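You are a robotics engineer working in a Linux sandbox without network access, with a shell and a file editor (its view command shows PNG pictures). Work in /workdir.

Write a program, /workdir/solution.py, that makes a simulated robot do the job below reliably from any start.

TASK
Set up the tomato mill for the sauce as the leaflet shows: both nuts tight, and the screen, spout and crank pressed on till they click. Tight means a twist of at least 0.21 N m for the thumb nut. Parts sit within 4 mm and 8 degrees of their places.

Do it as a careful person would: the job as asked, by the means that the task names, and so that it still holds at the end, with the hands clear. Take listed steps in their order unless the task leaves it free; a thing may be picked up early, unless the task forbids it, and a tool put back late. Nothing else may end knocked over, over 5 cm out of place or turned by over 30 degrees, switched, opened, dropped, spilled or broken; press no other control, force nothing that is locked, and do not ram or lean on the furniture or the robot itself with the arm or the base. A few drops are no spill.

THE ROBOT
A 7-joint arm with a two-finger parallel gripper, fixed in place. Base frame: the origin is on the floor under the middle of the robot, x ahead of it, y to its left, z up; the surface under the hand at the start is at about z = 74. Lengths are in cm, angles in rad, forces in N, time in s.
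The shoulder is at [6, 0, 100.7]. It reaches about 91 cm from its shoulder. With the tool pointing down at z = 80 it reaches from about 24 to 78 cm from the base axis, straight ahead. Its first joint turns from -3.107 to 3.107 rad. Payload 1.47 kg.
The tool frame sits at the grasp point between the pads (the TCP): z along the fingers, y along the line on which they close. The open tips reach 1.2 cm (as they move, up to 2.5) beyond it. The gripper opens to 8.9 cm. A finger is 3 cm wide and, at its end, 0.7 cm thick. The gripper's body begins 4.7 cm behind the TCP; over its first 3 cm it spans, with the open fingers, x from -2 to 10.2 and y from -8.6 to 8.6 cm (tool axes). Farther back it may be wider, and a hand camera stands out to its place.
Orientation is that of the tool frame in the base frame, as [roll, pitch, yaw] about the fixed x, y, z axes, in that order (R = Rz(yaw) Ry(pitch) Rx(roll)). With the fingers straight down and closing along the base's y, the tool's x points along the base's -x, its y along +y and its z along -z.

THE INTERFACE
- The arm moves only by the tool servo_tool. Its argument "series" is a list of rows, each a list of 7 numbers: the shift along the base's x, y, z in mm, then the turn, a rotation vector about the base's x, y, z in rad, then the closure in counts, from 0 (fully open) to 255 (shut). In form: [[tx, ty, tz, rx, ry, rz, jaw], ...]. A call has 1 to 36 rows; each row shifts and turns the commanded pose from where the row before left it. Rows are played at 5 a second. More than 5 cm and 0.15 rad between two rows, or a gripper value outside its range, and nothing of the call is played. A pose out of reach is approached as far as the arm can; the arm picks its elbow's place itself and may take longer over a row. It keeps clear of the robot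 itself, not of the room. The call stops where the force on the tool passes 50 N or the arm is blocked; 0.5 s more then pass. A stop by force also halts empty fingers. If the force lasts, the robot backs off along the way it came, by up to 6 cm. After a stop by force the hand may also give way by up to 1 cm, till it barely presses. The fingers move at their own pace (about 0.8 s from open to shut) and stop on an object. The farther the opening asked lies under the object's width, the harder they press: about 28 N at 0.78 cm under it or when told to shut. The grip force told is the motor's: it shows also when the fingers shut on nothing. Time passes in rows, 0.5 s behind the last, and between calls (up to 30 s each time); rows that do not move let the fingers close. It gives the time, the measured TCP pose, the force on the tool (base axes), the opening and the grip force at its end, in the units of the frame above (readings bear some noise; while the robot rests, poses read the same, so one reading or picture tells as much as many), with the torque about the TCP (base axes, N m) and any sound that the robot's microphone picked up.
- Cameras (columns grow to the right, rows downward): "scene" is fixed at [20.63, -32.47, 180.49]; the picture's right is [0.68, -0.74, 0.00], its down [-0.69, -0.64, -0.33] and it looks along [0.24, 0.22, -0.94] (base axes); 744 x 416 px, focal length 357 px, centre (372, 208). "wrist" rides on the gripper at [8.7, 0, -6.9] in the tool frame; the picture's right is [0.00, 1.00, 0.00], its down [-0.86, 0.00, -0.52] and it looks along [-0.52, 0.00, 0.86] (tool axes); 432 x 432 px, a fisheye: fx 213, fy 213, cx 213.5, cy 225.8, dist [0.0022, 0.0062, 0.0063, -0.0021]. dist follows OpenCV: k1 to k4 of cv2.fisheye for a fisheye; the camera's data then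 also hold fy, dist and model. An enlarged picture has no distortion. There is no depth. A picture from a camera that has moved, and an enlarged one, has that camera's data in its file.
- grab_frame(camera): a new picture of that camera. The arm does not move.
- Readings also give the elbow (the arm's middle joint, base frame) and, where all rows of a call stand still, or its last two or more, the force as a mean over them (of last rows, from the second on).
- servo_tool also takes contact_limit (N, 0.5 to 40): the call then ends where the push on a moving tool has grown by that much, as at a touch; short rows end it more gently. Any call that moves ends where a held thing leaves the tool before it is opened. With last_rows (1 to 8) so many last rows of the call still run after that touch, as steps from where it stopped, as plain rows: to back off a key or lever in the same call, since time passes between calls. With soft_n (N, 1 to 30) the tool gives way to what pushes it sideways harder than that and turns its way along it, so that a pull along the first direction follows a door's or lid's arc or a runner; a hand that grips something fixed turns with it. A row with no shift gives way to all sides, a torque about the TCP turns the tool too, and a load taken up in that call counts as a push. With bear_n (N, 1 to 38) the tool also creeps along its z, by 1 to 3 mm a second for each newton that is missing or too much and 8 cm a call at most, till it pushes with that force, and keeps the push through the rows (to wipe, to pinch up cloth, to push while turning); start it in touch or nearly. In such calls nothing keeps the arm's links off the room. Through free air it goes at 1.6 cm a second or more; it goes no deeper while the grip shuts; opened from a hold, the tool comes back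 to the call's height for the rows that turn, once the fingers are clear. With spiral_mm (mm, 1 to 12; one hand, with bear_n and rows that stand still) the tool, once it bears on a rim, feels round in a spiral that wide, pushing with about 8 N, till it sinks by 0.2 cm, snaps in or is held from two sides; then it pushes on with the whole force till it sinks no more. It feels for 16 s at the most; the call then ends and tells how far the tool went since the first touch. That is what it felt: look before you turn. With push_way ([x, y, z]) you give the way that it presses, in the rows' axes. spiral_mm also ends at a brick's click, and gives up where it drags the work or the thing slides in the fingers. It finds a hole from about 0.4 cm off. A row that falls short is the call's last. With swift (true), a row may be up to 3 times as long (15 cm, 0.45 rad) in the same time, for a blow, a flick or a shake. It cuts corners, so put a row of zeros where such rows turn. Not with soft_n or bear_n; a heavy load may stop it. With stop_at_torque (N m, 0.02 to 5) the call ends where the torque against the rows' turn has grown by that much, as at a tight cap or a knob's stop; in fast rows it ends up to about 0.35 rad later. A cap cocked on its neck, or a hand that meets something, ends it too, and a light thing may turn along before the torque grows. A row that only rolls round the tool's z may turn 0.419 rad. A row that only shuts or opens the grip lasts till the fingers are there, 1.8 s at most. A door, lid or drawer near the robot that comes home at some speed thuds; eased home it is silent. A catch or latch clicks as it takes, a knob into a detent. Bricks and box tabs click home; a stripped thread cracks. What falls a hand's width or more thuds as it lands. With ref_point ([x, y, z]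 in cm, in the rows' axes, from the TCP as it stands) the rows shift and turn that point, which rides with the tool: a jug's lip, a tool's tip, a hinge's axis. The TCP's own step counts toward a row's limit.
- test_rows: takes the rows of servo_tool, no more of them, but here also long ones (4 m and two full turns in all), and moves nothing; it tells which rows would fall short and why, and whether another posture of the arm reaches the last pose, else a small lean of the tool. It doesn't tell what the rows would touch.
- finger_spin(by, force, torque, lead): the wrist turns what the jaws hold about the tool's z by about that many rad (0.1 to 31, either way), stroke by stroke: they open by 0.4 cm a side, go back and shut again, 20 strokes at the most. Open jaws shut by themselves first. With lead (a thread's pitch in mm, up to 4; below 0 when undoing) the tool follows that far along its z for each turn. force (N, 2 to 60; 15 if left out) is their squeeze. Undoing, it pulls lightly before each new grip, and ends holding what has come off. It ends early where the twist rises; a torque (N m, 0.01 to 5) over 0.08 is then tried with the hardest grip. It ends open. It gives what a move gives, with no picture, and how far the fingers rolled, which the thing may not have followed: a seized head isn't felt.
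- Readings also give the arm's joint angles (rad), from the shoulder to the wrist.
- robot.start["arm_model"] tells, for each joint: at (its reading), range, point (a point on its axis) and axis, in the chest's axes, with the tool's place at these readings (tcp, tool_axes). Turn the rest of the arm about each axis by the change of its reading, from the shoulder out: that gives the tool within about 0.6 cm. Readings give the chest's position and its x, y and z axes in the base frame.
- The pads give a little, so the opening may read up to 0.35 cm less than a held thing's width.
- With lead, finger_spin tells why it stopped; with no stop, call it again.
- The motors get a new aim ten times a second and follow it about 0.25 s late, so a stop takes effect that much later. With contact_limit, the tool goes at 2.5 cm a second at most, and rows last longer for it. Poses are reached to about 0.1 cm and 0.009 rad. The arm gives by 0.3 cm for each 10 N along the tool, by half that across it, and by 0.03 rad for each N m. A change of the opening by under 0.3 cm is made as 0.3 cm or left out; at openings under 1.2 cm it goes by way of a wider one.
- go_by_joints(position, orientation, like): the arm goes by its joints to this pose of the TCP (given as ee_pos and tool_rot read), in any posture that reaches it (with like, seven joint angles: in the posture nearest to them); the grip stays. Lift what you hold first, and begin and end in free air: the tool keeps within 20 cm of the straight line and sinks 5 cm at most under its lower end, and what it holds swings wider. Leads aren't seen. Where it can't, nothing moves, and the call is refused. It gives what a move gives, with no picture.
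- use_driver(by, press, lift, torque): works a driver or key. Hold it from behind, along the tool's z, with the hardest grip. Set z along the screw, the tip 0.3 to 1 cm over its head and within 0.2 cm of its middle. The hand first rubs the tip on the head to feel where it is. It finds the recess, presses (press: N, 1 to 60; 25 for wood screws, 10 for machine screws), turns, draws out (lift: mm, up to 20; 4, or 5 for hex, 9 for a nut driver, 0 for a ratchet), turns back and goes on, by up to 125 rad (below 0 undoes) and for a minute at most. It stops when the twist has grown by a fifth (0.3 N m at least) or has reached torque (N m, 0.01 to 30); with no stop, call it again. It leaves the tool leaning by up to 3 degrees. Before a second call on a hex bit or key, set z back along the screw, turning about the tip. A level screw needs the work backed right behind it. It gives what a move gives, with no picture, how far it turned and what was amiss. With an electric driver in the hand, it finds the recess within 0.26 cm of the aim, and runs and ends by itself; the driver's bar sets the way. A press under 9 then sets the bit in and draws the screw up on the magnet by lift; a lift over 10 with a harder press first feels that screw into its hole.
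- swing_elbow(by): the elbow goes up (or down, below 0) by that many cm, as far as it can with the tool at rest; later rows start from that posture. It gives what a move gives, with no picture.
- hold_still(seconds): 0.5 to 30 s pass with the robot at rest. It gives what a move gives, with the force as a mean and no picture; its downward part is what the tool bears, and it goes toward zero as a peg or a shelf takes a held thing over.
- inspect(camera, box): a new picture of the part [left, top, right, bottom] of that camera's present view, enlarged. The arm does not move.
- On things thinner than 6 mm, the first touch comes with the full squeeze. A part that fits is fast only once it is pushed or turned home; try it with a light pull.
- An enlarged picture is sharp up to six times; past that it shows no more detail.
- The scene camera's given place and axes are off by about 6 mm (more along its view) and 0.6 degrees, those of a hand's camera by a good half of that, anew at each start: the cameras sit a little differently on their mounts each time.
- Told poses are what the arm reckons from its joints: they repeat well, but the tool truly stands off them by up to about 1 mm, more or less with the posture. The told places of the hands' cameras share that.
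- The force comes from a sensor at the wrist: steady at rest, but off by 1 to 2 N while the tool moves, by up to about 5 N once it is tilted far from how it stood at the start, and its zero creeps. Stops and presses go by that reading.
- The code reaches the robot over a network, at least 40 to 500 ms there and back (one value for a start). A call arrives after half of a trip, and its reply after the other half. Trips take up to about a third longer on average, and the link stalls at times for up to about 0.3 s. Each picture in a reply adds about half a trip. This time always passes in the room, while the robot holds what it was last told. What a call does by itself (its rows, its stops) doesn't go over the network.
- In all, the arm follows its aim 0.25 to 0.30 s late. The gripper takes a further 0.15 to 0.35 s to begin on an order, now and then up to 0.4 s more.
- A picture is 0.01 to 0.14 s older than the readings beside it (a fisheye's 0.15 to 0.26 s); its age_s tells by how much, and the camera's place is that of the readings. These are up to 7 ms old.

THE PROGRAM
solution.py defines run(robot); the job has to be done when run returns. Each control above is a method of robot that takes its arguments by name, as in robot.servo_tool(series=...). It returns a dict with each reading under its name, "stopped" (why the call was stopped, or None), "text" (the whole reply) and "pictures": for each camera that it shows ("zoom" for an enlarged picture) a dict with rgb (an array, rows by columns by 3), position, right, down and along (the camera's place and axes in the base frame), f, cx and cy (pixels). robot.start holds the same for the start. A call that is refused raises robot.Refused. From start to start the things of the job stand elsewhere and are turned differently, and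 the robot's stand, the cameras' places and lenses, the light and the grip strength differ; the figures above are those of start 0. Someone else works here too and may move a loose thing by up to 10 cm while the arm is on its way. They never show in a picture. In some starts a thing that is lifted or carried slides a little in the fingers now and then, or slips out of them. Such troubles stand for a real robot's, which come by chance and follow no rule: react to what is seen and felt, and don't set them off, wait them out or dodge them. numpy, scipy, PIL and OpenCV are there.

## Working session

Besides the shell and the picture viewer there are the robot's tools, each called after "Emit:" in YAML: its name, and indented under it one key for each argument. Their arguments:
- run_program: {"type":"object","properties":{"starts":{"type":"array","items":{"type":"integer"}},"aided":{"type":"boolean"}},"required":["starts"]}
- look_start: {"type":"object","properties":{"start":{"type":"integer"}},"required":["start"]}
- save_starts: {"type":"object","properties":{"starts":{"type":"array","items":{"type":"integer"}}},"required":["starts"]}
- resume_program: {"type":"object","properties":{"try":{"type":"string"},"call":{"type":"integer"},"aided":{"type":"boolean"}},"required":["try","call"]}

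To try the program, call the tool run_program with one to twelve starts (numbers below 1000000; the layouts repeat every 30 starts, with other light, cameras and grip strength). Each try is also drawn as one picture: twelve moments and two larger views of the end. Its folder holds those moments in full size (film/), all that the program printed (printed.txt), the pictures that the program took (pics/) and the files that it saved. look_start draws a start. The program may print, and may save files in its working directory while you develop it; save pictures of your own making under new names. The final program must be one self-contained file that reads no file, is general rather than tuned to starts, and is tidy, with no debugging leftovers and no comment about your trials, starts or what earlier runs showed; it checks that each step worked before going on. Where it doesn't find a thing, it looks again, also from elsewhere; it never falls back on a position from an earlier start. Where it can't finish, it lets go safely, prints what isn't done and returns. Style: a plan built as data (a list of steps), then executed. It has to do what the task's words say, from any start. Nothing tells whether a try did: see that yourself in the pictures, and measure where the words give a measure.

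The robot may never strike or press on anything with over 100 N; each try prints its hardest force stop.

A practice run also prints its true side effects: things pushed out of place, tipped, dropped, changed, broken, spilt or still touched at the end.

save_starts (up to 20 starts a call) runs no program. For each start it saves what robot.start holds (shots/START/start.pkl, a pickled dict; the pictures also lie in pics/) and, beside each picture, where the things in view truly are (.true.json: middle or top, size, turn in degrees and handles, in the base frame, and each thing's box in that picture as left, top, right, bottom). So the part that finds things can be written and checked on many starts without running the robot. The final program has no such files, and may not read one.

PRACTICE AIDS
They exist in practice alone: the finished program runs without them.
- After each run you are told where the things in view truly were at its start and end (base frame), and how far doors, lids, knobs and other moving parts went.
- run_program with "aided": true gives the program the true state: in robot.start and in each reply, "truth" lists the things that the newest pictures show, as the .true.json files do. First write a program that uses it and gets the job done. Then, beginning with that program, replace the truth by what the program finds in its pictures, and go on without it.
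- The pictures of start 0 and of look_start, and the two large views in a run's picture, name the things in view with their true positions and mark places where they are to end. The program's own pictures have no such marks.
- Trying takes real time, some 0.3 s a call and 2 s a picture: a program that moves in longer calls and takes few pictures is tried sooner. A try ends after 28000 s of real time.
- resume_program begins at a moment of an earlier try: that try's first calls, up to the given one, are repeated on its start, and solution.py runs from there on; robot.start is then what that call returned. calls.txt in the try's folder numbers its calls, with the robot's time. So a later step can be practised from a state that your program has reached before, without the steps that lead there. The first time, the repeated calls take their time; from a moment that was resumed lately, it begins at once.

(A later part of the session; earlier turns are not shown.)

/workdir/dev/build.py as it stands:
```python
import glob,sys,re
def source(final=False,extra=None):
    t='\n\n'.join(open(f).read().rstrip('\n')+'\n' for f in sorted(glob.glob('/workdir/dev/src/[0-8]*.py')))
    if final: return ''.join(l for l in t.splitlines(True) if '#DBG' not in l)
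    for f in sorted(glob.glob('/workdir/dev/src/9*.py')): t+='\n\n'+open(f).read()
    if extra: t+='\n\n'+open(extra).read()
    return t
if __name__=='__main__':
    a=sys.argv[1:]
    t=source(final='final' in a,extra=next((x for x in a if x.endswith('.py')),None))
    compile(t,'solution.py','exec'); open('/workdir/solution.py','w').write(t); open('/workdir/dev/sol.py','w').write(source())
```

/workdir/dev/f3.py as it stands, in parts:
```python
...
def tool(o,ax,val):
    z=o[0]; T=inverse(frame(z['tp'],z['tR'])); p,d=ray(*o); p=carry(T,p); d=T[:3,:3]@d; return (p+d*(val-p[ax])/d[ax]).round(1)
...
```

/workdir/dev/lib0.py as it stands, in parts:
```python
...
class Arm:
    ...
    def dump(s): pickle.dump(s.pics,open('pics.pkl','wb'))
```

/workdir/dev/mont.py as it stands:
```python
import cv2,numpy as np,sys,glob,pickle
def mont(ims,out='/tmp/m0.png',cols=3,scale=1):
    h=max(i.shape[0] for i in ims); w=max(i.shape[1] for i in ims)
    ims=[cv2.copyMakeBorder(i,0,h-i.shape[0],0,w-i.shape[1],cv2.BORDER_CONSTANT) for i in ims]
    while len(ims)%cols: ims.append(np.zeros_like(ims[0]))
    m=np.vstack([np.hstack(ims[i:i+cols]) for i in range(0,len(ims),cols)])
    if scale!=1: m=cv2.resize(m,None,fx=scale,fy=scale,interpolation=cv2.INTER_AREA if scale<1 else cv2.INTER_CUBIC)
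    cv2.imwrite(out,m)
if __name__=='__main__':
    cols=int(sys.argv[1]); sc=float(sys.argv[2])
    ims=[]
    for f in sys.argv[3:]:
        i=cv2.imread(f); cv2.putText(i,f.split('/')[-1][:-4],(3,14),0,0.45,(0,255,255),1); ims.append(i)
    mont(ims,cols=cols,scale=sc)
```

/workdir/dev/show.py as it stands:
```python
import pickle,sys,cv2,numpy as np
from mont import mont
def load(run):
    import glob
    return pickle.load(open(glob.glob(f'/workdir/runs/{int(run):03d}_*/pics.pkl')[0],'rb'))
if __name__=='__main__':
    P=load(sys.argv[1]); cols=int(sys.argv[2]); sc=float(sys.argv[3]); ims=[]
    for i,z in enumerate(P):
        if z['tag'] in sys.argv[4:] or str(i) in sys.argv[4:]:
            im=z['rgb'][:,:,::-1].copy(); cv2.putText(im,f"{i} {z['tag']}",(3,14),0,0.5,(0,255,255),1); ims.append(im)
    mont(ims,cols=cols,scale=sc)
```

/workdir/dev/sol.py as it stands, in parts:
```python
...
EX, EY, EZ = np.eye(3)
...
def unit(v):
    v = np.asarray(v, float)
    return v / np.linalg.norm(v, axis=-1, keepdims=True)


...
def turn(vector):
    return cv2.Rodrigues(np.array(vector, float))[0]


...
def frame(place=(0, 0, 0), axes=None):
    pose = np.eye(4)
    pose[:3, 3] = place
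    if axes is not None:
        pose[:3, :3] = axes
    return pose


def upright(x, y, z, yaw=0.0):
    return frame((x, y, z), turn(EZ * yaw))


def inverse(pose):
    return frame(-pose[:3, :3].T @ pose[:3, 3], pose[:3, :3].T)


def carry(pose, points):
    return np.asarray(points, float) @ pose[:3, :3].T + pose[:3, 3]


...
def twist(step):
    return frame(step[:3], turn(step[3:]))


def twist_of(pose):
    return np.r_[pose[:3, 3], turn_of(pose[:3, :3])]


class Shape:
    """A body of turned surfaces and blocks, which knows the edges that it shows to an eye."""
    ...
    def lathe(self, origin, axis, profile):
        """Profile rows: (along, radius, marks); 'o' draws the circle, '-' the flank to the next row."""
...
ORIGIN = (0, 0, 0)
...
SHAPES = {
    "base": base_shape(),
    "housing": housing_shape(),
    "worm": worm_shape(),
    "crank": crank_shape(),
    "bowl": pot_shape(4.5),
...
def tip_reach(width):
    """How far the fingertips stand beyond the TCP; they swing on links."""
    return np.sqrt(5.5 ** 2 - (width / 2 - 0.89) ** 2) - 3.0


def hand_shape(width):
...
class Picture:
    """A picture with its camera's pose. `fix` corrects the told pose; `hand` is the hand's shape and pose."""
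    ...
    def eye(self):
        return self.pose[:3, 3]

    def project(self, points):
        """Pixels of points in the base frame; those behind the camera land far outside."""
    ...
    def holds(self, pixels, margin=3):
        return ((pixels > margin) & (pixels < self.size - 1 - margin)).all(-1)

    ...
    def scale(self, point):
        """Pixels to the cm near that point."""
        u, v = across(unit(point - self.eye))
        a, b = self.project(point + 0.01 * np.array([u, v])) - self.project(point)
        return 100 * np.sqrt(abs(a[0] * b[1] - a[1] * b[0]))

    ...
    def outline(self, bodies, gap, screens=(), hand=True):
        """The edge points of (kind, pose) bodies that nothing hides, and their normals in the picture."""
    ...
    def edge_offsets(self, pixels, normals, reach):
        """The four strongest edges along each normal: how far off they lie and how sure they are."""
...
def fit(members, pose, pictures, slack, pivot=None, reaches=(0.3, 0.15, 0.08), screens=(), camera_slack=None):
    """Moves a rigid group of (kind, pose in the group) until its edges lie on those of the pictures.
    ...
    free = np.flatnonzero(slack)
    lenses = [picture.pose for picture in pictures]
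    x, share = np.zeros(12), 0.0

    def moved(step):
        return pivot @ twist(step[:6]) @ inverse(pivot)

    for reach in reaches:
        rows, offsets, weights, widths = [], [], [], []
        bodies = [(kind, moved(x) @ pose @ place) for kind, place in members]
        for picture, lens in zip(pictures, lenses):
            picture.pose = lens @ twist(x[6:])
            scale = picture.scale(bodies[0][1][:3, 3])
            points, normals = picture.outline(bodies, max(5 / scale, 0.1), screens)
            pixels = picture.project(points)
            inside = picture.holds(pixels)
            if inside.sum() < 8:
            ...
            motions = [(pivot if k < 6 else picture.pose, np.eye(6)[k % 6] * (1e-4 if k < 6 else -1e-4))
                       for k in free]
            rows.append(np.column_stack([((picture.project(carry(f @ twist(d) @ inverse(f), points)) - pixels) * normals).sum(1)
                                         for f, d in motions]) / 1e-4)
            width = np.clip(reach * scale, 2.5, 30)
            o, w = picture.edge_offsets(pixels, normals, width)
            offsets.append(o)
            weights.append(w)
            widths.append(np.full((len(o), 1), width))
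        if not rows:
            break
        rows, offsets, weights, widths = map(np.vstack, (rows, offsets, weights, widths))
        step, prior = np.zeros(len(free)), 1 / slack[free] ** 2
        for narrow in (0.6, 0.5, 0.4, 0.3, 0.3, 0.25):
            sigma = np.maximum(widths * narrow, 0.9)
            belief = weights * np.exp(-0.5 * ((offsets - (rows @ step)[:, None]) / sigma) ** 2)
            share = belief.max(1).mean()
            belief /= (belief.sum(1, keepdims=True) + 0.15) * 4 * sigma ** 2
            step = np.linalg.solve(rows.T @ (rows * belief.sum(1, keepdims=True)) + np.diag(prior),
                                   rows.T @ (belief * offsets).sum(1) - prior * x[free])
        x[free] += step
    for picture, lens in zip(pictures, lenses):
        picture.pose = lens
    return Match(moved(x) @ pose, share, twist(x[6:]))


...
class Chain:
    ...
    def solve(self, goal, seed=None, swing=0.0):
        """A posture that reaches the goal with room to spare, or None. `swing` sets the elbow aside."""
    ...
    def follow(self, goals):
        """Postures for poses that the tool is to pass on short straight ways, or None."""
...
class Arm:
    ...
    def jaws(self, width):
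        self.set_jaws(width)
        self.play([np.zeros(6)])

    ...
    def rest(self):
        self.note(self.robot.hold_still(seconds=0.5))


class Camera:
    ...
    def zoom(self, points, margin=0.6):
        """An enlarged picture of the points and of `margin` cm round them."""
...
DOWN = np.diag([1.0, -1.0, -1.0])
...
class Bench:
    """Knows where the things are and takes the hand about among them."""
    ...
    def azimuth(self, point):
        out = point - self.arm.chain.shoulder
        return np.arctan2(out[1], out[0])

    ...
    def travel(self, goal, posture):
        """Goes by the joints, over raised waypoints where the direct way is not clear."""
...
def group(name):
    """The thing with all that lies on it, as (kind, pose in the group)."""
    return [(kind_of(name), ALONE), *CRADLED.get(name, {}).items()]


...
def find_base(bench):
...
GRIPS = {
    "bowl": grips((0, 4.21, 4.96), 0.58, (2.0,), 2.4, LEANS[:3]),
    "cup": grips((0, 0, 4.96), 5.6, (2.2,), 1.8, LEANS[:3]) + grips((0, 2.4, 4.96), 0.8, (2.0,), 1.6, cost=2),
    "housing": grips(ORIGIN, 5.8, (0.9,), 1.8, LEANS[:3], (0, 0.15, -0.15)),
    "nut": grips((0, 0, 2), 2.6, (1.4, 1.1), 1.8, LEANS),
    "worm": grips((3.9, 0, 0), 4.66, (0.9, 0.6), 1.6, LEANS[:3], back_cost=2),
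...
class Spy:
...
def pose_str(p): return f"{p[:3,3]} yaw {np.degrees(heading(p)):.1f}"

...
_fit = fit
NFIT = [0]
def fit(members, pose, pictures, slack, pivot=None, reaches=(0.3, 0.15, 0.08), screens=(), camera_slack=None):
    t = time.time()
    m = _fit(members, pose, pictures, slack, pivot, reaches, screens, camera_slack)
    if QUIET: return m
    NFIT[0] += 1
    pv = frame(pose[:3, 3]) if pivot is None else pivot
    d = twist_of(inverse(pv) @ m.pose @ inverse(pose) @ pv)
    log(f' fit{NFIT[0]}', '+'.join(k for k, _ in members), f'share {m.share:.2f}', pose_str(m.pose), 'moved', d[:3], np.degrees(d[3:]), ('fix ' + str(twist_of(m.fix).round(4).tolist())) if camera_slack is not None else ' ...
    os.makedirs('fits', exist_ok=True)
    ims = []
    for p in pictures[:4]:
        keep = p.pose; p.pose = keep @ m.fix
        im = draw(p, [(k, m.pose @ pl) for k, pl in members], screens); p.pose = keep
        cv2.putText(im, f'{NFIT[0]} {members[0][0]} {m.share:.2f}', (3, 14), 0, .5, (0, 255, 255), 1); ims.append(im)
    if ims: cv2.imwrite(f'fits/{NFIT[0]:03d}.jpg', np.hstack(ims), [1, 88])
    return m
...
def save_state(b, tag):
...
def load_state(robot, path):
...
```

```bash
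cd /workdir/runs/009_start0; grep -v -e hold_ log.txt | awk '/TOUCH/||f{print} /TOUCH 0/{f=1}' | cut -c1-420; python3 /workdir/dev/mont.py 2 0.9 on.jpg spin0.5.jpg spin1.0.jpg spin3.0.jpg
```

```text
TOUCH 8.880 1.240 1.201 [-0.1 -0.4  0.1]
TOUCH 5.080 2.280 2.247 [ 0.1 -0.4 -0.2]
TOUCH 2.560 2.510 2.486 [0.2 0.  0.5]
TOUCH 0.000 2.410 2.428 [-0.1 -0.4 -0.3]
  #158 servo t302 r25 [0.   0.   1.59]  [35.98  6.04 78.06] F [-0.1 -0.3 -0.3] T [ 0.04 -0.01  0.  ] w 0.000 22.600  
  #159 servo t303 r26 [0. 0. 4.]  [35.96  5.98 82.05] F [-0.2 -0.3 -0.1] T [ 0.04 -0.03  0.  ] w 0.000 22.600  
  #160 servo t305 r28 [0. 0. 0.]  [35.98  5.99 82.05] F [ 0.1 -0.3 -0.2] T [0.04 0.01 0.  ] w 8.880 0.100  mean force: [0.07, -0.29, -0.28]
  #161 go_by t311 r35   [36.01  6.01 89.31] F [ 0.1 -0.5  0. ] T [0.07 0.   0.01] w 8.880 0.000 [ 0.22 -0.48 -0.03  2.72 -0.01  0.9  -1.29] 
  #162 go_by t314 r37   [ 43.48 -16.51  88.99] F [-0.1 -0.1 -0.2] T [ 0.02 -0.02  0.  ] w 8.880 0.000 [-0.36 -0.1  -0.06  2.39 -0.01  0.85  0.12] 
 fit1 nut share 0.49 [ 43.41 -16.4   73.94] yaw 0.0 moved [-0.04  0.04 -0.04] [0.   0.   0.01]  0.1s
  #165 servo t318 r40 [-0.04  0.04 -7.47]  [ 43.42 -16.38  81.56] F [ 0.  -0.2 -0.2] T [0.02 0.   0.  ] w 4.360 0.000  
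  #166 servo t320 r42 [ 0.   0.  -4.5] {'contact_limit': 6} [ 43.42 -16.41  77.  ] F [ 0.  -0.2 -0.2] T [0.03 0.   0.01] w 4.360 0.100  
  #167 servo t322 r44 [0. 0. 0.]  [ 43.42 -16.41  77.02] F [ 0.  -0.3 -0.4] T [ 0.04 -0.01  0.  ] w 2.640 28.500  mean force: [-0.08, -0.18, -0.25]
  #168 servo t324 r46 [0.  0.  1.5]  [ 43.42 -16.42  78.57] F [ 0.  -0.2 -0.6] T [0.03 0.   0.  ] w 2.640 28.000  
  #169 servo t326 r47 [0.  0.  4.5]  [ 43.39 -16.37  83.1 ] F [ 0.   0.1 -0.4] T [-0.02  0.    0.  ] w 2.640 28.100  
  #170 go_by t327 r50   [ 43.42 -16.35  96.12] F [ 0.1 -0.2 -0.6] T [0.02 0.02 0.  ] w 2.640 28.600 [-0.34 -0.2  -0.07  2.27 -0.02  1.07  0.12] 
  #171 go_by t329 r52   [58.51  6.61 96.09] F [ 0.  -0.1 -0.3] T [0.01 0.   0.  ] w 2.640 27.900 [ 0.12  0.2   0.01  1.8  -0.    1.14  0.12] 
  #172 go_by t330 r54   [58.53  6.5  92.65] F [-0.2  0.  -0.6] T [-0.01 -0.02  0.01] w 2.640 28.000 [ 0.12  0.24  0.01  1.87 -0.    1.04  0.12] 
 fit2 nut share 0.52 [58.01  6.53 89.18] yaw 30.2 moved [-0.44 -0.    0.41] [ 0.74 -2.37  0.06]  0.1s
 fit3 base share 0.76 [52.85  4.94 73.99] yaw -74.6 moved [-0.01 -0.01 -0.02] [-0.    0.1   0.04]  0.1s
  #176 servo t333 r58 [0.37 0.01 0.41]  [58.85  6.48 93.07] F [ 0.4  0.5 -0.4] T [-0.05  0.06 -0.01] w 2.640 28.200  
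  #177 servo t336 r61 [-0.01  0.   -3.6 ] {'contact_limit': 6} [58.88  6.47 89.45] F [ 0.1 -0.2 -0.4] T [0.03 0.   0.  ] w 2.640 27.900  
 fit4 nut share 0.51 [58.37  6.46 85.86] yaw 30.2 moved [-0.12  0.    0.11] [-0.21 -0.6  -0.05]  0.1s
 fit5 base share 0.75 [52.83  4.92 73.98] yaw -74.6 moved [-0.01 -0.02 -0.01] [0.02 0.04 0.  ]  0.1s
  #181 servo t339 r65 [ 0.1  -0.02  0.1 ]  [58.99  6.47 89.61] F [ 0.   0.  -0.4] T [0.   0.   0.01] w 2.640 27.900  
== state a at call 181
  #182 servo t342 r69 [-0.01  0.   -2.8 ] {'contact_limit': 4} [58.96  6.51 88.13] F [ 0.   0.  -0.1] T [0.01 0.01 0.  ] w 2.640 28.200  stopped in row 10: the force on the tool changed by as much as was asked; the commanded pose now lies on the row's line, as far along as the tool got
left 0.967
== state b at call 183
  #184 finge t348 r76  {'by': 0.5, 'lead': 1.0, 'force': 15} [58.94  6.47 88.12] F [ 0.   0.1 -0.5] T [-0.01  0.    0.  ] w 3.920 0.100  mean force: [0.04, 0.05, -0.36] | heard: thud | fingers rolled: 0.506 | strokes: 1
[58.94  6.47 88.12] yaw -28.4 [ 0.18  0.27 -0.05  1.97  0.01  0.86  0.62]
  #186 finge t351 r79  {'by': 1.0, 'lead': 1.0, 'force': 15} [58.94  6.47 88.12] F [ 0.   0.  -0.4] T [ 0.   -0.01  0.01] w 0.000 20.700  mean force: [0.04, 0.08, -0.4] | fingers rolled: 0.0 | strokes: 0 | stopped: the jaws are shut, and hold nothing
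[58.94  6.47 88.12] yaw -28.4 [ 0.18  0.27 -0.05  1.97  0.01  0.86  0.62]
  #188 finge t354 r81  {'by': 3.0, 'lead': 1.0, 'force': 15} [58.94  6.47 88.12] F [-0.2  0.  -0.5] T [ 0.   -0.02  0.01] w 0.000 21.300  mean force: [0.02, 0.1, -0.45] | fingers rolled: 0.0 | strokes: 0 | stopped: the jaws are shut, and hold nothing
[58.94  6.47 88.12] yaw -28.4 [ 0.18  0.27 -0.05  1.97  0.01  0.86  0.62]
```

View /tmp/m0.png

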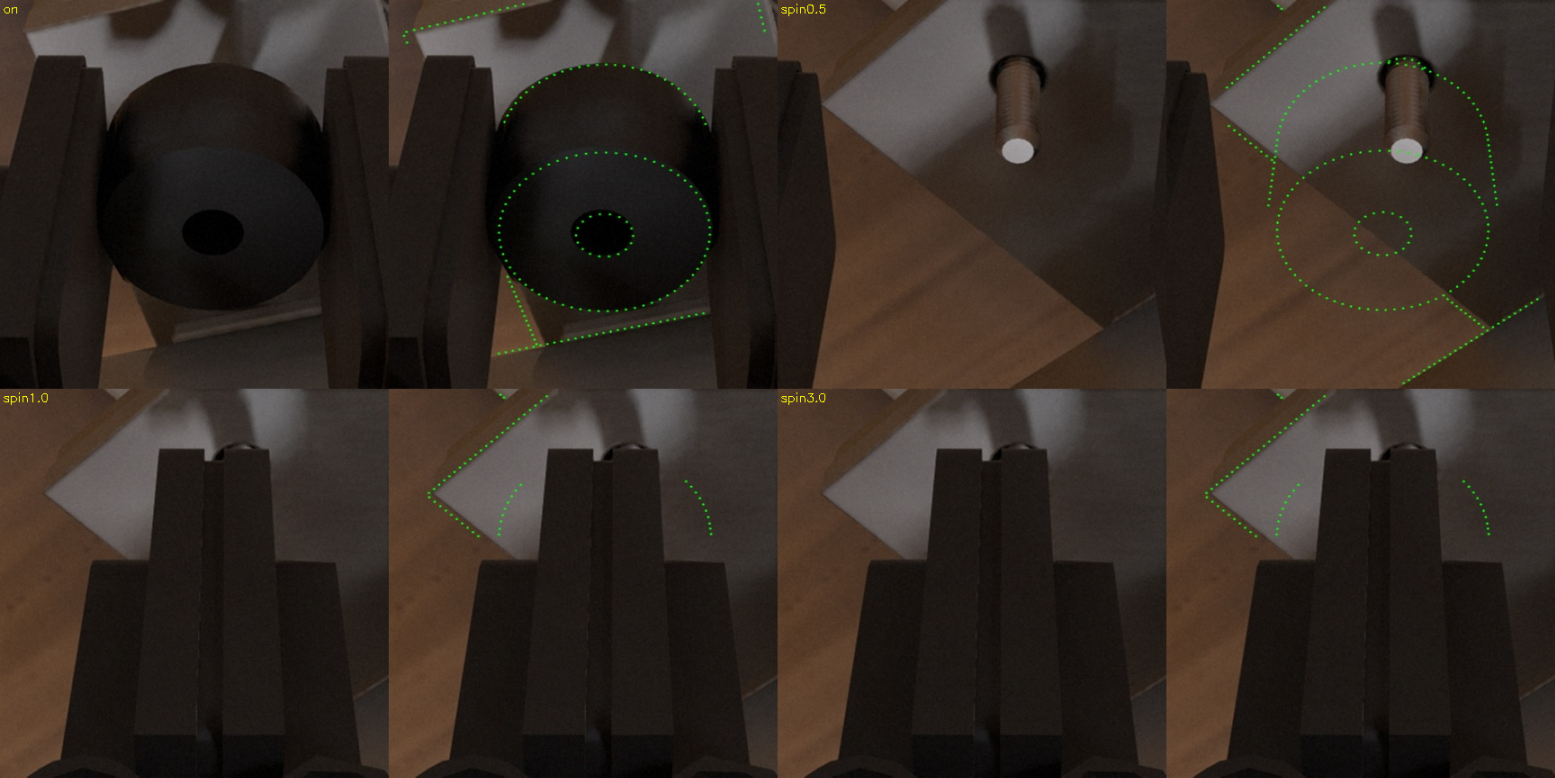

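```bash
cd /workdir/dev; ls ../runs/009_start0/pics | tr '\n' ' '; python3 - <<'EOF'
import cv2,numpy as np,glob
from show import load
from mont import mont
P=load(5); ims=[P[i]['rgb'][:,:,::-1][110:330,110:330] for i in (32,34,36,40)]
fs=sorted(glob.glob('../runs/009_start0/pics/*zoom.png'))
ims+=[cv2.imread(fs[0])[110:330,110:330]]+[cv2.imread(fs[i]) for i in (1,3,5)]
out=[]
for im in ims:
    im=cv2.resize(im,(432,432),interpolation=cv2.INTER_CUBIC).astype(np.float32)
    im=cv2.GaussianBlur(im,(0,0),1.0)
    out.append(np.clip((im-5)*3.5,0,255).astype(np.uint8))
mont(out,cols=4)
EOF
```

```text
194_zoom.json 194_zoom.png 205_zoom.json 205_zoom.png 206_zoom.json 206_zoom.png 211_zoom.json 211_zoom.png 212_zoom.json 212_zoom.png 215_zoom.json 215_zoom.png 217_zoom.json 217_zoom.png 219_zoom.json 219_zoom.png 222_zoom.json 222_zoom.png 
```

View /tmp/m0.png

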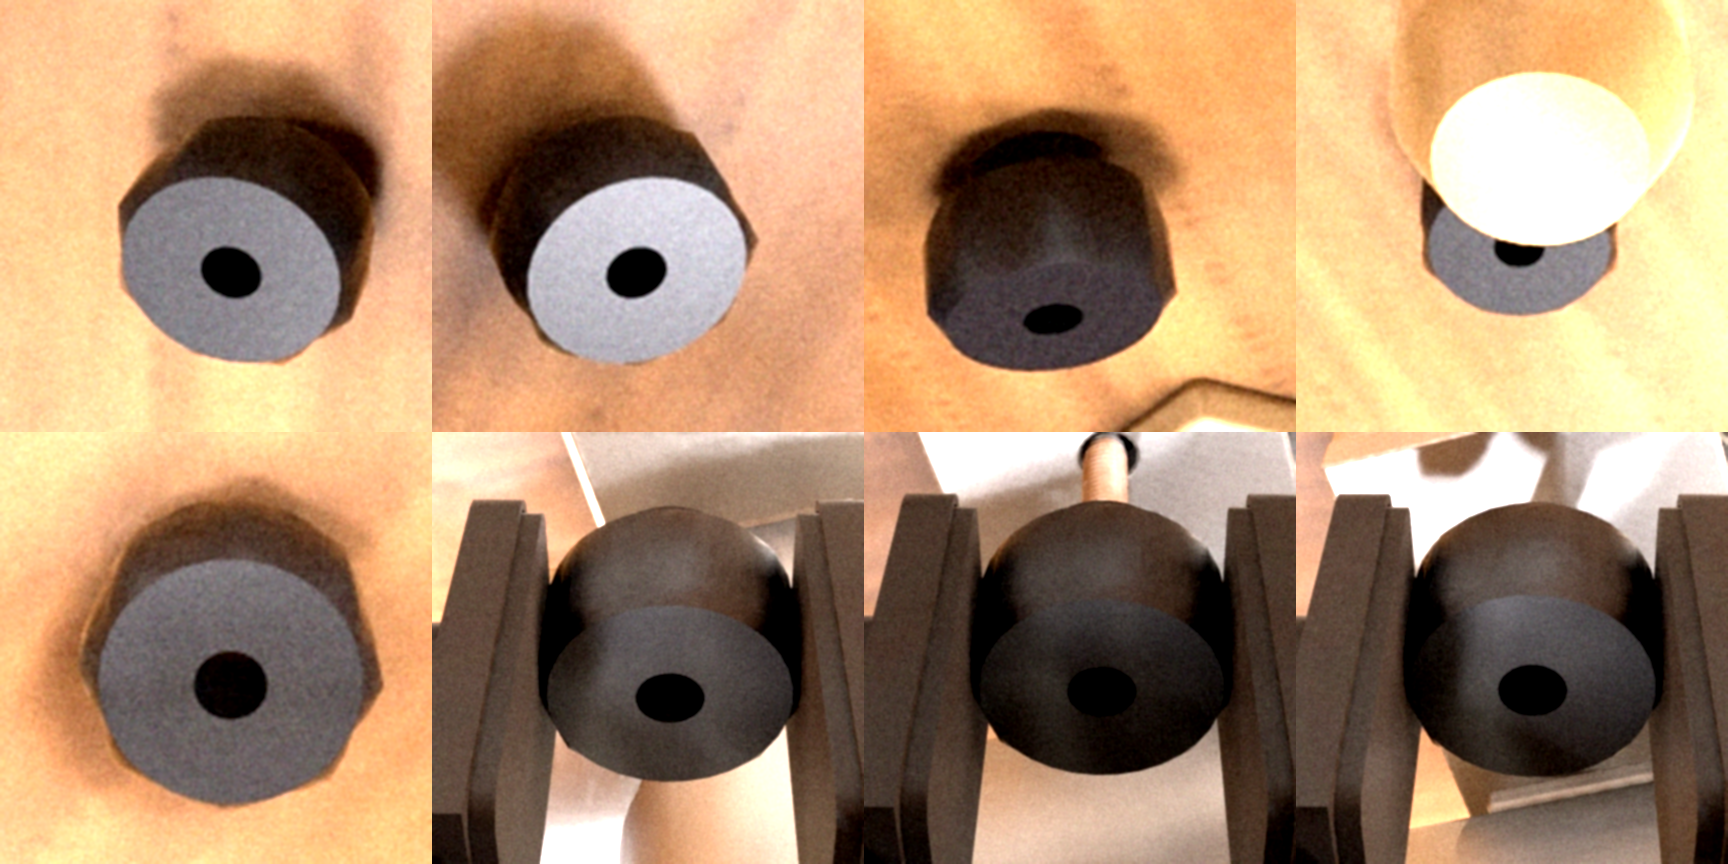

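```bash
cd /workdir/dev; df -h /workdir | tail -1; du -sh ../runs; python3 - <<'EOF'
p='src/3_see.py'; s=open(p).read()
s=s.replace("rows, offsets, weights, widths = [], [], [], []","rows, offsets, weights, widths, trust = [], [], [], [], []")
s=s.replace("""            widths.append(np.full((len(o), 1), width))
""","""            widths.append(np.full((len(o), 1), width))
            trust.append(np.full((len(o), 1), min(1.0, 16 / len(o)) / max(0.5, 0.02 * scale) ** 2))
""")
s=s.replace("rows, offsets, weights, widths = map(np.vstack, (rows, offsets, weights, widths))","rows, offsets, weights, widths, trust = map(np.vstack, (rows, offsets, weights, widths, trust))")
s=s.replace("belief /= (belief.sum(1, keepdims=True) + 0.15) * 4 * sigma ** 2","belief *= trust / (belief.sum(1, keepdims=True) + 0.15)")
open(p,'w').write(s)
p='src/9_dbg.py'; s=open(p).read()
s=s.replace("""    if ims: cv2.imwrite""","""    pk = [dict({k: v for k, v in vars(p).items() if k not in ('rgb', 'cache', 'hand')}, jpg=cv2.imencode('.jpg', p.rgb.astype(np.uint8), [1, 97, cv2.IMWRITE_JPEG_SAMPLING_FACTOR, cv2.IMWRITE_JPEG_SAMPLING_FACTOR_444])[1], blocks=p.hand[0].blocks, tool=p.hand[1]) for p in pictures]
    pickle.dump(dict(members=members, pose=pose, pictures=pk, slack=slack, pivot=pivot, reaches=reaches, screens=screens, camera_slack=camera_slack, out=m.pose, share=m.share, fix=m.fix), open(f'fits/{NFIT[0]:03d}.pkl', 'wb'))
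    if ims: cv2.imwrite""")
s+='''
def load_fit(path):
    d = pickle.load(open(path, 'rb')); ps = []
    for k in d['pictures']:
        p = Picture.__new__(Picture); vars(p).update(k); p.rgb = cv2.imdecode(k['jpg'], 1).astype(np.float32); p.cache = {}
        sh = Shape(); sh.blocks = k['blocks']; p.hand = (sh, k['tool']); ps.append(p)
    d['pictures'] = ps
    return d
'''
open(p,'w').write(s)
EOF
python3 build.py
cat > resid.py <<'EOF'
"""per-primitive residuals of a kind over (picture, pose, screens) cases"""
exec(open('/workdir/dev/sol.py').read())
import glob,json,copy as _c
def residuals(kind,cases,reach=0.12):
    sh=SHAPES[kind]; out=[]
    prims=[('rims',i) for i in range(len(sh.rims))]+[('flanks',i) for i in range(len(sh.flanks))]+[('bars',i) for i in range(len(sh.bars))]+[('curves',i) for i in range(len(sh.curves))]
    for a,i in prims:
        one=_c.copy(sh); one.rims,one.flanks,one.bars,one.curves=[],[],[],[]; getattr(one,a).append(getattr(sh,a)[i]); SHAPES[kind]=one
        A=[];y=[];w=[];n=0
        for pic,pose,screens in cases:
            sc=pic.scale(pose[:3,3])
            pts,nrm=pic.outline([(kind,pose)],max(.05,4/sc),screens); px=pic.project(pts); ok=pic.holds(px)
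            if ok.sum()<3: continue
            pts,nrm,px=pts[ok],nrm[ok],px[ok]; loc=carry(inverse(pose),pts); e=getattr(sh,a)[i]
            if a=='bars': t=unit(e[1]-e[0]); k=[j for j in range(3) if abs(t[j])<.5]; dirs=[np.tile(np.eye(3)[j],(len(loc),1)) for j in k]
            else:
                o,ax=(e[0],e[1]) if a!='curves' else (np.zeros(3),EX)
                rad=loc-o-np.outer((loc-o)@ax,ax); dirs=[unit(rad),np.tile(ax,(len(loc),1))]
            J=np.column_stack([((pic.project(carry(pose,loc+1e-3*d))-px)*nrm).sum(1)/1e-3 for d in dirs])
            width=np.clip(reach*sc,2.5,30); o_,s_=pic.edge_offsets(px,nrm,width)
            b=s_*np.exp(-.5*(o_/(.6*width))**2); j=b.argmax(1); r=np.arange(len(j))
            A.append(J/sc); y.append(o_[r,j]/sc); w.append(s_[r,j]); n+=len(j)
        if not n: continue
        A=np.vstack(A);y=np.concatenate(y);w=np.concatenate(w); x=np.zeros(2)
        for sg in (.08,.05,.03,.02,.02):
            ww=w*np.exp(-.5*((y-A@x)/sg)**2); x=np.linalg.solve(A.T@(A*ww[:,None])+.02*n*np.eye(2)*(.05,.05),A.T@(ww*y))
        e=getattr(sh,a)[i]
        d={'rims':lambda:f'at {e[0]} r {e[2]}','flanks':lambda:f'{e[2:]}','bars':lambda:f'{e[0]}-{e[1]}','curves':lambda:''}[a]()
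        print(f'  {a[:-1]:6s}{d:44s} n {n:4d} share {ww.mean():.2f} dr {x[0]:+.3f} dt {x[1]:+.3f}')
    SHAPES[kind]=sh
def from_json(f,fix,width,tool):
    d=json.load(open(f[:-4]+'.json')); d={k:np.array(v) if isinstance(v,list) else v for k,v in d.items()}; d['rgb']=cv2.imread(f)[:,:,::-1]
    return Picture(d,fix,(hand_shape(width),tool))
EOF
sed -i 's/open(.\/workdir\/dev\/sol.py.,.w.).write(source())/open("\/workdir\/dev\/sol.py","w").write(source())/' build.py
cat > t4.py <<'EOF'
from resid import *
from show import load
FIX=twist(np.array((0.1928,0.0916,-0.2876,0.0066,-0.003,-0.0015)))
P=load(5)
def pic(z): return Picture(z,FIX,(hand_shape(8.88),frame(z['tp'],z['tR'])))
SHAPES['nut']=Shape().lathe(ORIGIN, EZ, [(0, 0.33, ""), (0, 1.0, ""), (0.5, 1.0, ""), (0.5, 1.2, ""), (2.0, 1.22, "o"), (2.0, 0.33, "o"), (0, 0.33, "")])
ps=[pic(P[i]) for i in (32,34,36)]
m=_fit(group('nut'),upright(39.3,17.85,74),ps,(.3,.3,.1,0,0,0)); print(pose_str(m.pose),m.share)
residuals('nut',[(p,m.pose,()) for p in ps])
b=load_state(None,'../runs/009_start0/state_a.pkl')
for f in ('205','211','215'):
    p=from_json(f'../runs/009_start0/pics/{f}_zoom.png',FIX,2.64,np.eye(4)); tool=p.told@inverse(b.camera.told); p.hand=(p.hand[0],tool)
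    g=inverse(GRIPS['nut'][0].tool)
    for sl in ((.2,.05,.01,0,0,0),(.2,.05,.2,0,0,0),(.2,.05,.2,.02,.08,0)):
        m=_fit(group('nut'),tool@g,[p],sl,tool@frame((0,0,1.2))); print(f,twist_of(inverse(tool)@m.pose@inverse(g)).round(3),round(m.share,2))
        if sl[2]==.01: residuals('nut',[(p,m.pose,())])
EOF
python3 t4.py
```

```text
/dev/vda        252G  1.7G   80G   3% /
154M	../runsTraceback (most recent call last):
  File "/workdir/dev/t4.py", line 8, in <module>
    m=_fit(group('nut'),upright(39.3,17.85,74),ps,(.3,.3,.1,0,0,0)); print(pose_str(m.pose),m.share)
      ^^^^
NameError: name '_fit' is not defined. Did you mean: 'fit'?
```

```bash
cd /workdir/dev; cat build.py | tail -4; python3 - <<'EOF'
s=open('build.py').read()
s=s.replace("if __name__","def nodebug(): return source(final=True)\nif __name__")
open('build.py','w').write(s)
EOF
grep -n "_fit\|^def fit" sol.py | head
```

```text
if __name__=='__main__':
    a=sys.argv[1:]
    t=source(final='final' in a,extra=next((x for x in a if x.endswith('.py')),None))
    compile(t,'solution.py','exec'); open('/workdir/solution.py','w').write(t); open("/workdir/dev/sol.py","w").write(source())
477:def fit(members, pose, pictures, slack, pivot=None, reaches=(0.3, 0.15, 0.08), screens=(), camera_slack=None):
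1328:_fit = fit
1330:def fit(members, pose, pictures, slack, pivot=None, reaches=(0.3, 0.15, 0.08), screens=(), camera_slack=None):
1332:    m = _fit(members, pose, pictures, slack, pivot, reaches, screens, camera_slack)
1373:def load_fit(path):
```

```bash
cd /workdir/dev; sed -i "s/^from resid import \*/exec(open('resid.py').read())/" t4.py; python3 t4.py
```

```text
[39.25 17.9  73.98] yaw 0.0 0.5254450610079952
  rim   at [0. 0. 2.] r 1.22                         n  250 share 0.56 dr -0.023 dt +0.008
  rim   at [0. 0. 2.] r 0.33                         n   66 share 0.67 dr -0.005 dt +0.011
205 [ 0.03  0.13  0.    0.    0.   -0.  ] 0.48
  rim   at [0. 0. 2.] r 1.22                         n  130 share 0.64 dr -0.012 dt -0.020
  rim   at [0. 0. 2.] r 0.33                         n   41 share 0.75 dr -0.001 dt -0.026
205 [-0.17  0.14  0.21  0.    0.   -0.  ] 0.69
205 [-0.13  0.13  0.17 -0.02  0.   -0.  ] 0.81
211 [-0.01  0.04  0.    0.   -0.   -0.  ] 0.25
  rim   at [0. 0. 2.] r 1.22                         n  142 share 0.16 dr +0.011 dt -0.033
  rim   at [0. 0. 2.] r 0.33                         n   41 share 0.16 dr +0.008 dt -0.022
211 [-0.23  0.13  0.27  0.   -0.   -0.  ] 0.65
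211 [-0.24  0.09  0.27 -0.02  0.    0.  ] 0.58
215 [ 0.01  0.06  0.    0.    0.   -0.  ] 0.33
  rim   at [0. 0. 2.] r 1.22                         n  138 share 0.30 dr +0.048 dt -0.042
  rim   at [0. 0. 2.] r 0.33                         n   41 share 0.23 dr +0.044 dt -0.036
215 [-0.26  0.1   0.27  0.    0.   -0.  ] 0.5
215 [-0.24  0.07  0.37 -0.03 -0.08 -0.  ] 0.47
```

```bash
cd /workdir/dev; cat > t5.py <<'EOF'
exec(open('resid.py').read())
from mont import mont
FIX=twist(np.array((0.1928,0.0916,-0.2876,0.0066,-0.003,-0.0015)))
b=load_state(None,'../runs/009_start0/state_a.pkl'); ims=[]
for f,w in (('219',0),('211',2.8),('217',3.92)):
    p=from_json(f'../runs/009_start0/pics/{f}_zoom.png',FIX,2.64,np.eye(4)); tool=p.told@inverse(b.camera.told)
    im=cv2.resize(np.clip(p.rgb[:,:,::-1]*3,0,255).astype(np.uint8),None,fx=1.4,fy=1.4,interpolation=cv2.INTER_CUBIC)
    for pose,col in ((p.told@FIX,(0,255,0)),(p.told,(0,0,255))):
        p.pose=pose
        for s in (-1,1):
          for y in (w/2,w/2+.75):
            pts=[(1.5,s*y,z) for z in np.arange(tip_reach(w),-2,-.15)]
            for u,v in p.project(carry(tool,pts)): cv2.circle(im,(int(u*1.4),int(v*1.4)),1,col,-1)
    ims.append(im)
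mont(ims,cols=3)
EOF
python3 t5.py
```

```text
(no output)
```

View /tmp/m0.png

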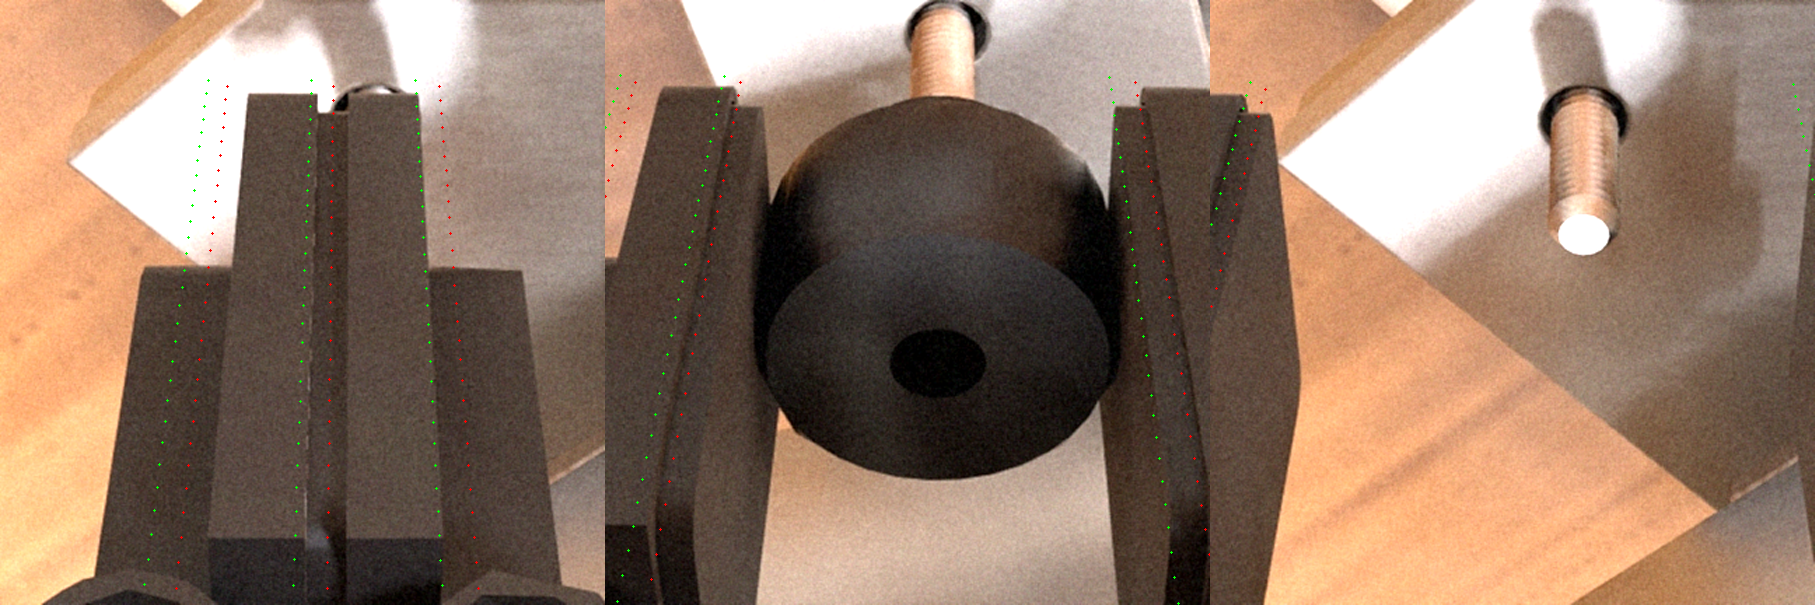

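```bash
cd /workdir/dev; cat > x3.py <<'EOF'
def run(robot):
    robot = Spy(robot); b = Bench(robot); arm = b.arm
    find_base(b); base = b.poses['base']
    pics = []; P = carry(base, (0, -5.8, 11)); az = b.azimuth(P)
    for side in (-2.7, -1.57, -0.44, 0.44, 1.57, 2.7):
        t = frame(P + 4.5 * EZ, turn(EZ * (az + side)) @ DOWN)
        b.travel(t, arm.chain.follow([t])[0]); arm.rest()
        pics.append(b.camera.zoom(np.array([P - EZ]), 3.5))
    arm.jaws(0); arm.rest()
    f = b.camera.zoom(carry(arm.tool, [(0, 0, 1.0)]), 2.5)
    fit(group('base'), base, pics + [f], (.2, .2, .1, .002, .002, .005), frame(P), camera_slack=(.2, .2, .2, .001, .001, .001))
    save_state(b, 0)
EOF
python3 build.py x3.py
```

```text
(no output)
```

Emit:
run_program:
  starts: [0,6,13]

```text
start 0: the program ran to its end; ended at 69 s after 46 calls; force stops 0; side effects: none; picture: runs/010_start0/film.png
truly, at the start (base frame, cm): mill housing middle [62.0, 32.5, 78.3], turned -45.0 degrees; mill worm middle [70.4, -31.2, 79.0], turned -20.0 degrees; spacer bush middle [38.6, 28.5, 77.0], turned -49.0 degrees; hopper middle [48.6, -42.0, 77.7], turned -75.0 degrees; tomato pusher middle [45.5, -8.2, 79.4], turned -68.0 degrees; pulp bowl middle [35.5, 4.4, 76.5], turned 66.0 degrees; skin cup middle [46.3, 21.4, 76.5], turned -98.0 degrees; thumb nut middle [43.5, -16.5, 75.0], turned -101.0 degrees; thumb nut middle [39.3, 17.8, 75.0], turned 63.0 degrees; cone screen middle [60.8, -29.2, 79.1], turned 81.0 degrees; skin spout middle [64.4, -40.6, 79.0], turned 96.0 degrees; mill crank middle [31.8, 33.7, 77.1], turned 53.0 degrees; crank rest middle [33.7, 32.2, 75.2], turned -37.0 degrees
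truly, at the end (base frame, cm): mill housing middle [62.0, 32.5, 78.3], turned -45.0 degrees; mill worm middle [70.4, -31.2, 79.0], turned -20.0 degrees; spacer bush middle [38.6, 28.5, 77.0], turned -49.0 degrees; hopper middle [48.6, -42.0, 77.7], turned -75.0 degrees; tomato pusher middle [45.5, -8.2, 79.4], turned -68.0 degrees; pulp bowl middle [35.5, 4.4, 76.5], turned 66.0 degrees; skin cup middle [46.3, 21.4, 76.5], turned -98.0 degrees; thumb nut middle [43.5, -16.5, 75.0], turned -101.0 degrees; thumb nut middle [39.3, 17.8, 75.0], turned 63.0 degrees; cone screen middle [60.8, -29.2, 79.1], turned 81.0 degrees; skin spout middle [64.4, -40.6, 79.0], turned 96.0 degrees; mill crank middle [31.8, 33.7, 77.1], turned 53.0 degrees; crank rest middle [33.7, 32.2, 75.2], turned -37.0 degrees; leaflet middle [84.8, 6.1, 87.3], turned -75.0 degrees; drying rack middle [66.2, -33.0, 76.3], turned -73.0 degrees

start 6: the program crashed; ended at 62 s after 33 calls; force stops 0; side effects: none; picture: runs/010_start6/film.png
truly, at the start (base frame, cm): mill housing middle [67.9, -23.2, 78.3], turned -102.0 degrees; mill worm middle [34.0, -76.8, 79.0], turned -69.0 degrees; spacer bush middle [50.0, -21.1, 77.0], turned -106.0 degrees; hopper middle [9.3, -67.9, 77.7], turned -117.0 degrees; tomato pusher middle [48.9, -27.6, 79.4], turned -95.0 degrees; pulp bowl middle [13.7, -52.2, 76.5], turned 15.0 degrees; skin cup middle [30.3, -40.8, 76.5], turned -141.0 degrees; thumb nut middle [39.2, -11.3, 75.0], turned -173.0 degrees; thumb nut middle [34.6, -30.0, 75.0], turned -62.0 degrees; cone screen middle [29.2, -68.4, 79.1], turned 32.0 degrees; skin spout middle [23.0, -78.6, 79.0], turned 48.0 degrees; mill crank middle [50.6, -12.5, 77.1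], turned -3.0 degrees
truly, at the end (base frame, cm): mill housing middle [67.9, -23.2, 78.3], turned -102.0 degrees; mill worm middle [34.0, -76.8, 79.0], turned -69.0 degrees; spacer bush middle [50.0, -21.1, 77.0], turned -106.0 degrees; hopper middle [9.3, -67.9, 77.7], turned -117.0 degrees; tomato pusher middle [48.9, -27.6, 79.4], turned -95.0 degrees; pulp bowl middle [13.7, -52.2, 76.5], turned 15.0 degrees; skin cup middle [30.3, -40.8, 76.5], turned -141.0 degrees; thumb nut middle [39.2, -11.3, 75.0], turned -173.0 degrees; thumb nut middle [34.6, -30.0, 75.0], turned -62.0 degrees; cone screen middle [29.2, -68.4, 79.1], turned 32.0 degrees; skin spout middle [23.0, -78.6, 79.0], turned 48.0 degrees; mill crank middle [50.6, -12.5, 77.1], turned -3.0 degrees; crank rest middle [50.4, -14.9, 75.2], turned -93.0 degrees
Traceback (most recent call last):
  File "solution.py", line 1384, in run
    find_base(b); base = b.poses['base']
    ~~~~~~~~~^^^
  File "solution.py", line 932, in find_base
    bench.visit([bench.vantage(point, 48, azimuth, 0.54)])
    ~~~~~~~~~~~^^^^^^^^^^^^^^^^^^^^^^^^^^^^^^^^^^^^^^^^^^^
  File "solution.py", line 889, in visit
    self.travel(tool, postures[0])
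    ~~~~~~~~~~~^^^^^^^^^^^^^^^^^^^
  File "solution.py", line 873, in travel
    if not arm.swing(b if np.allclose(joints, last) else arm.chain.forward(joints)[0], joints):
           ~~~~~~~~~^^^^^^^^^^^^^^^^^^^^^^^^^^^^^^^^^^^^^^^^^^^^^^^^^^^^^^^^^^^^^^^^^^^^^^^^^^
  File "solution.py", line 758, in swing
    self.note(self.robot.go_by_joints(position=goal[:3, 3].tolist(), orientation=list(map(float, angles)),
              ~~~~~~~~~~~~~~~~~~~~~~~^^^^^^^^^^^^^^^^^^^^^^^^^^^^^^^^^^^^^^^^^^^^^^^^^^^^^^^^^^^^^^^^^^^^^
  File "solution.py", line 1301, in call
    try: r = f(**k)
             ~^^^^^
Refused: it found no way there; nothing moved

start 13: the program ran to its end; ended at 71 s after 46 calls; force stops 0; side effects: none; picture: runs/010_start13/film.png
truly, at the start (base frame, cm): mill housing middle [57.9, 39.2, 78.3], turned -64.0 degrees; mill worm middle [77.7, -23.7, 79.0], turned -29.0 degrees; spacer bush middle [38.7, 29.2, 77.0], turned -87.0 degrees; hopper middle [55.7, -34.9, 77.7], turned -75.0 degrees; tomato pusher middle [45.2, 13.1, 79.4], turned -169.0 degrees; pulp bowl middle [49.7, -14.5, 76.5], turned -63.0 degrees; skin cup middle [44.1, 1.7, 76.5], turned -60.0 degrees; thumb nut middle [59.7, 23.1, 75.0], turned -100.0 degrees; thumb nut middle [46.6, 24.5, 75.0], turned -162.0 degrees; cone screen middle [68.6, -20.3, 79.1], turned 72.0 degrees; skin spout middle [70.4, -32.1, 79.0], turned 87.0 degrees; mill crank middle [36.5, 37.5, 77.1], turned 15.0 degrees; crank rest middle [37.0, 35.2, 75.2], turned -75.0 degrees
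truly, at the end (base frame, cm): mill housing middle [57.9, 39.2, 78.3], turned -64.0 degrees; mill worm middle [77.7, -23.7, 79.0], turned -29.0 degrees; spacer bush middle [38.7, 29.2, 77.0], turned -87.0 degrees; hopper middle [55.7, -34.9, 77.7], turned -75.0 degrees; tomato pusher middle [45.2, 13.1, 79.4], turned -169.0 degrees; pulp bowl middle [49.7, -14.5, 76.5], turned -63.0 degrees; skin cup middle [44.1, 1.7, 76.5], turned -60.0 degrees; thumb nut middle [59.7, 23.1, 75.0], turned -100.0 degrees; thumb nut middle [46.6, 24.5, 75.0], turned -162.0 degrees; cone screen middle [68.6, -20.3, 79.1], turned 72.0 degrees; skin spout middle [70.4, -32.1, 79.0], turned 87.0 degrees; mill crank middle [36.5, 37.5, 77.1], turned 15.0 degrees; crank rest middle [37.0, 35.2, 75.2], turned -75.0 degrees; leaflet middle [90.7, 12.8, 87.3], turned -81.0 degrees; drying rack middle [73.4, -24.9, 76.3], turned -81.0 degrees
```

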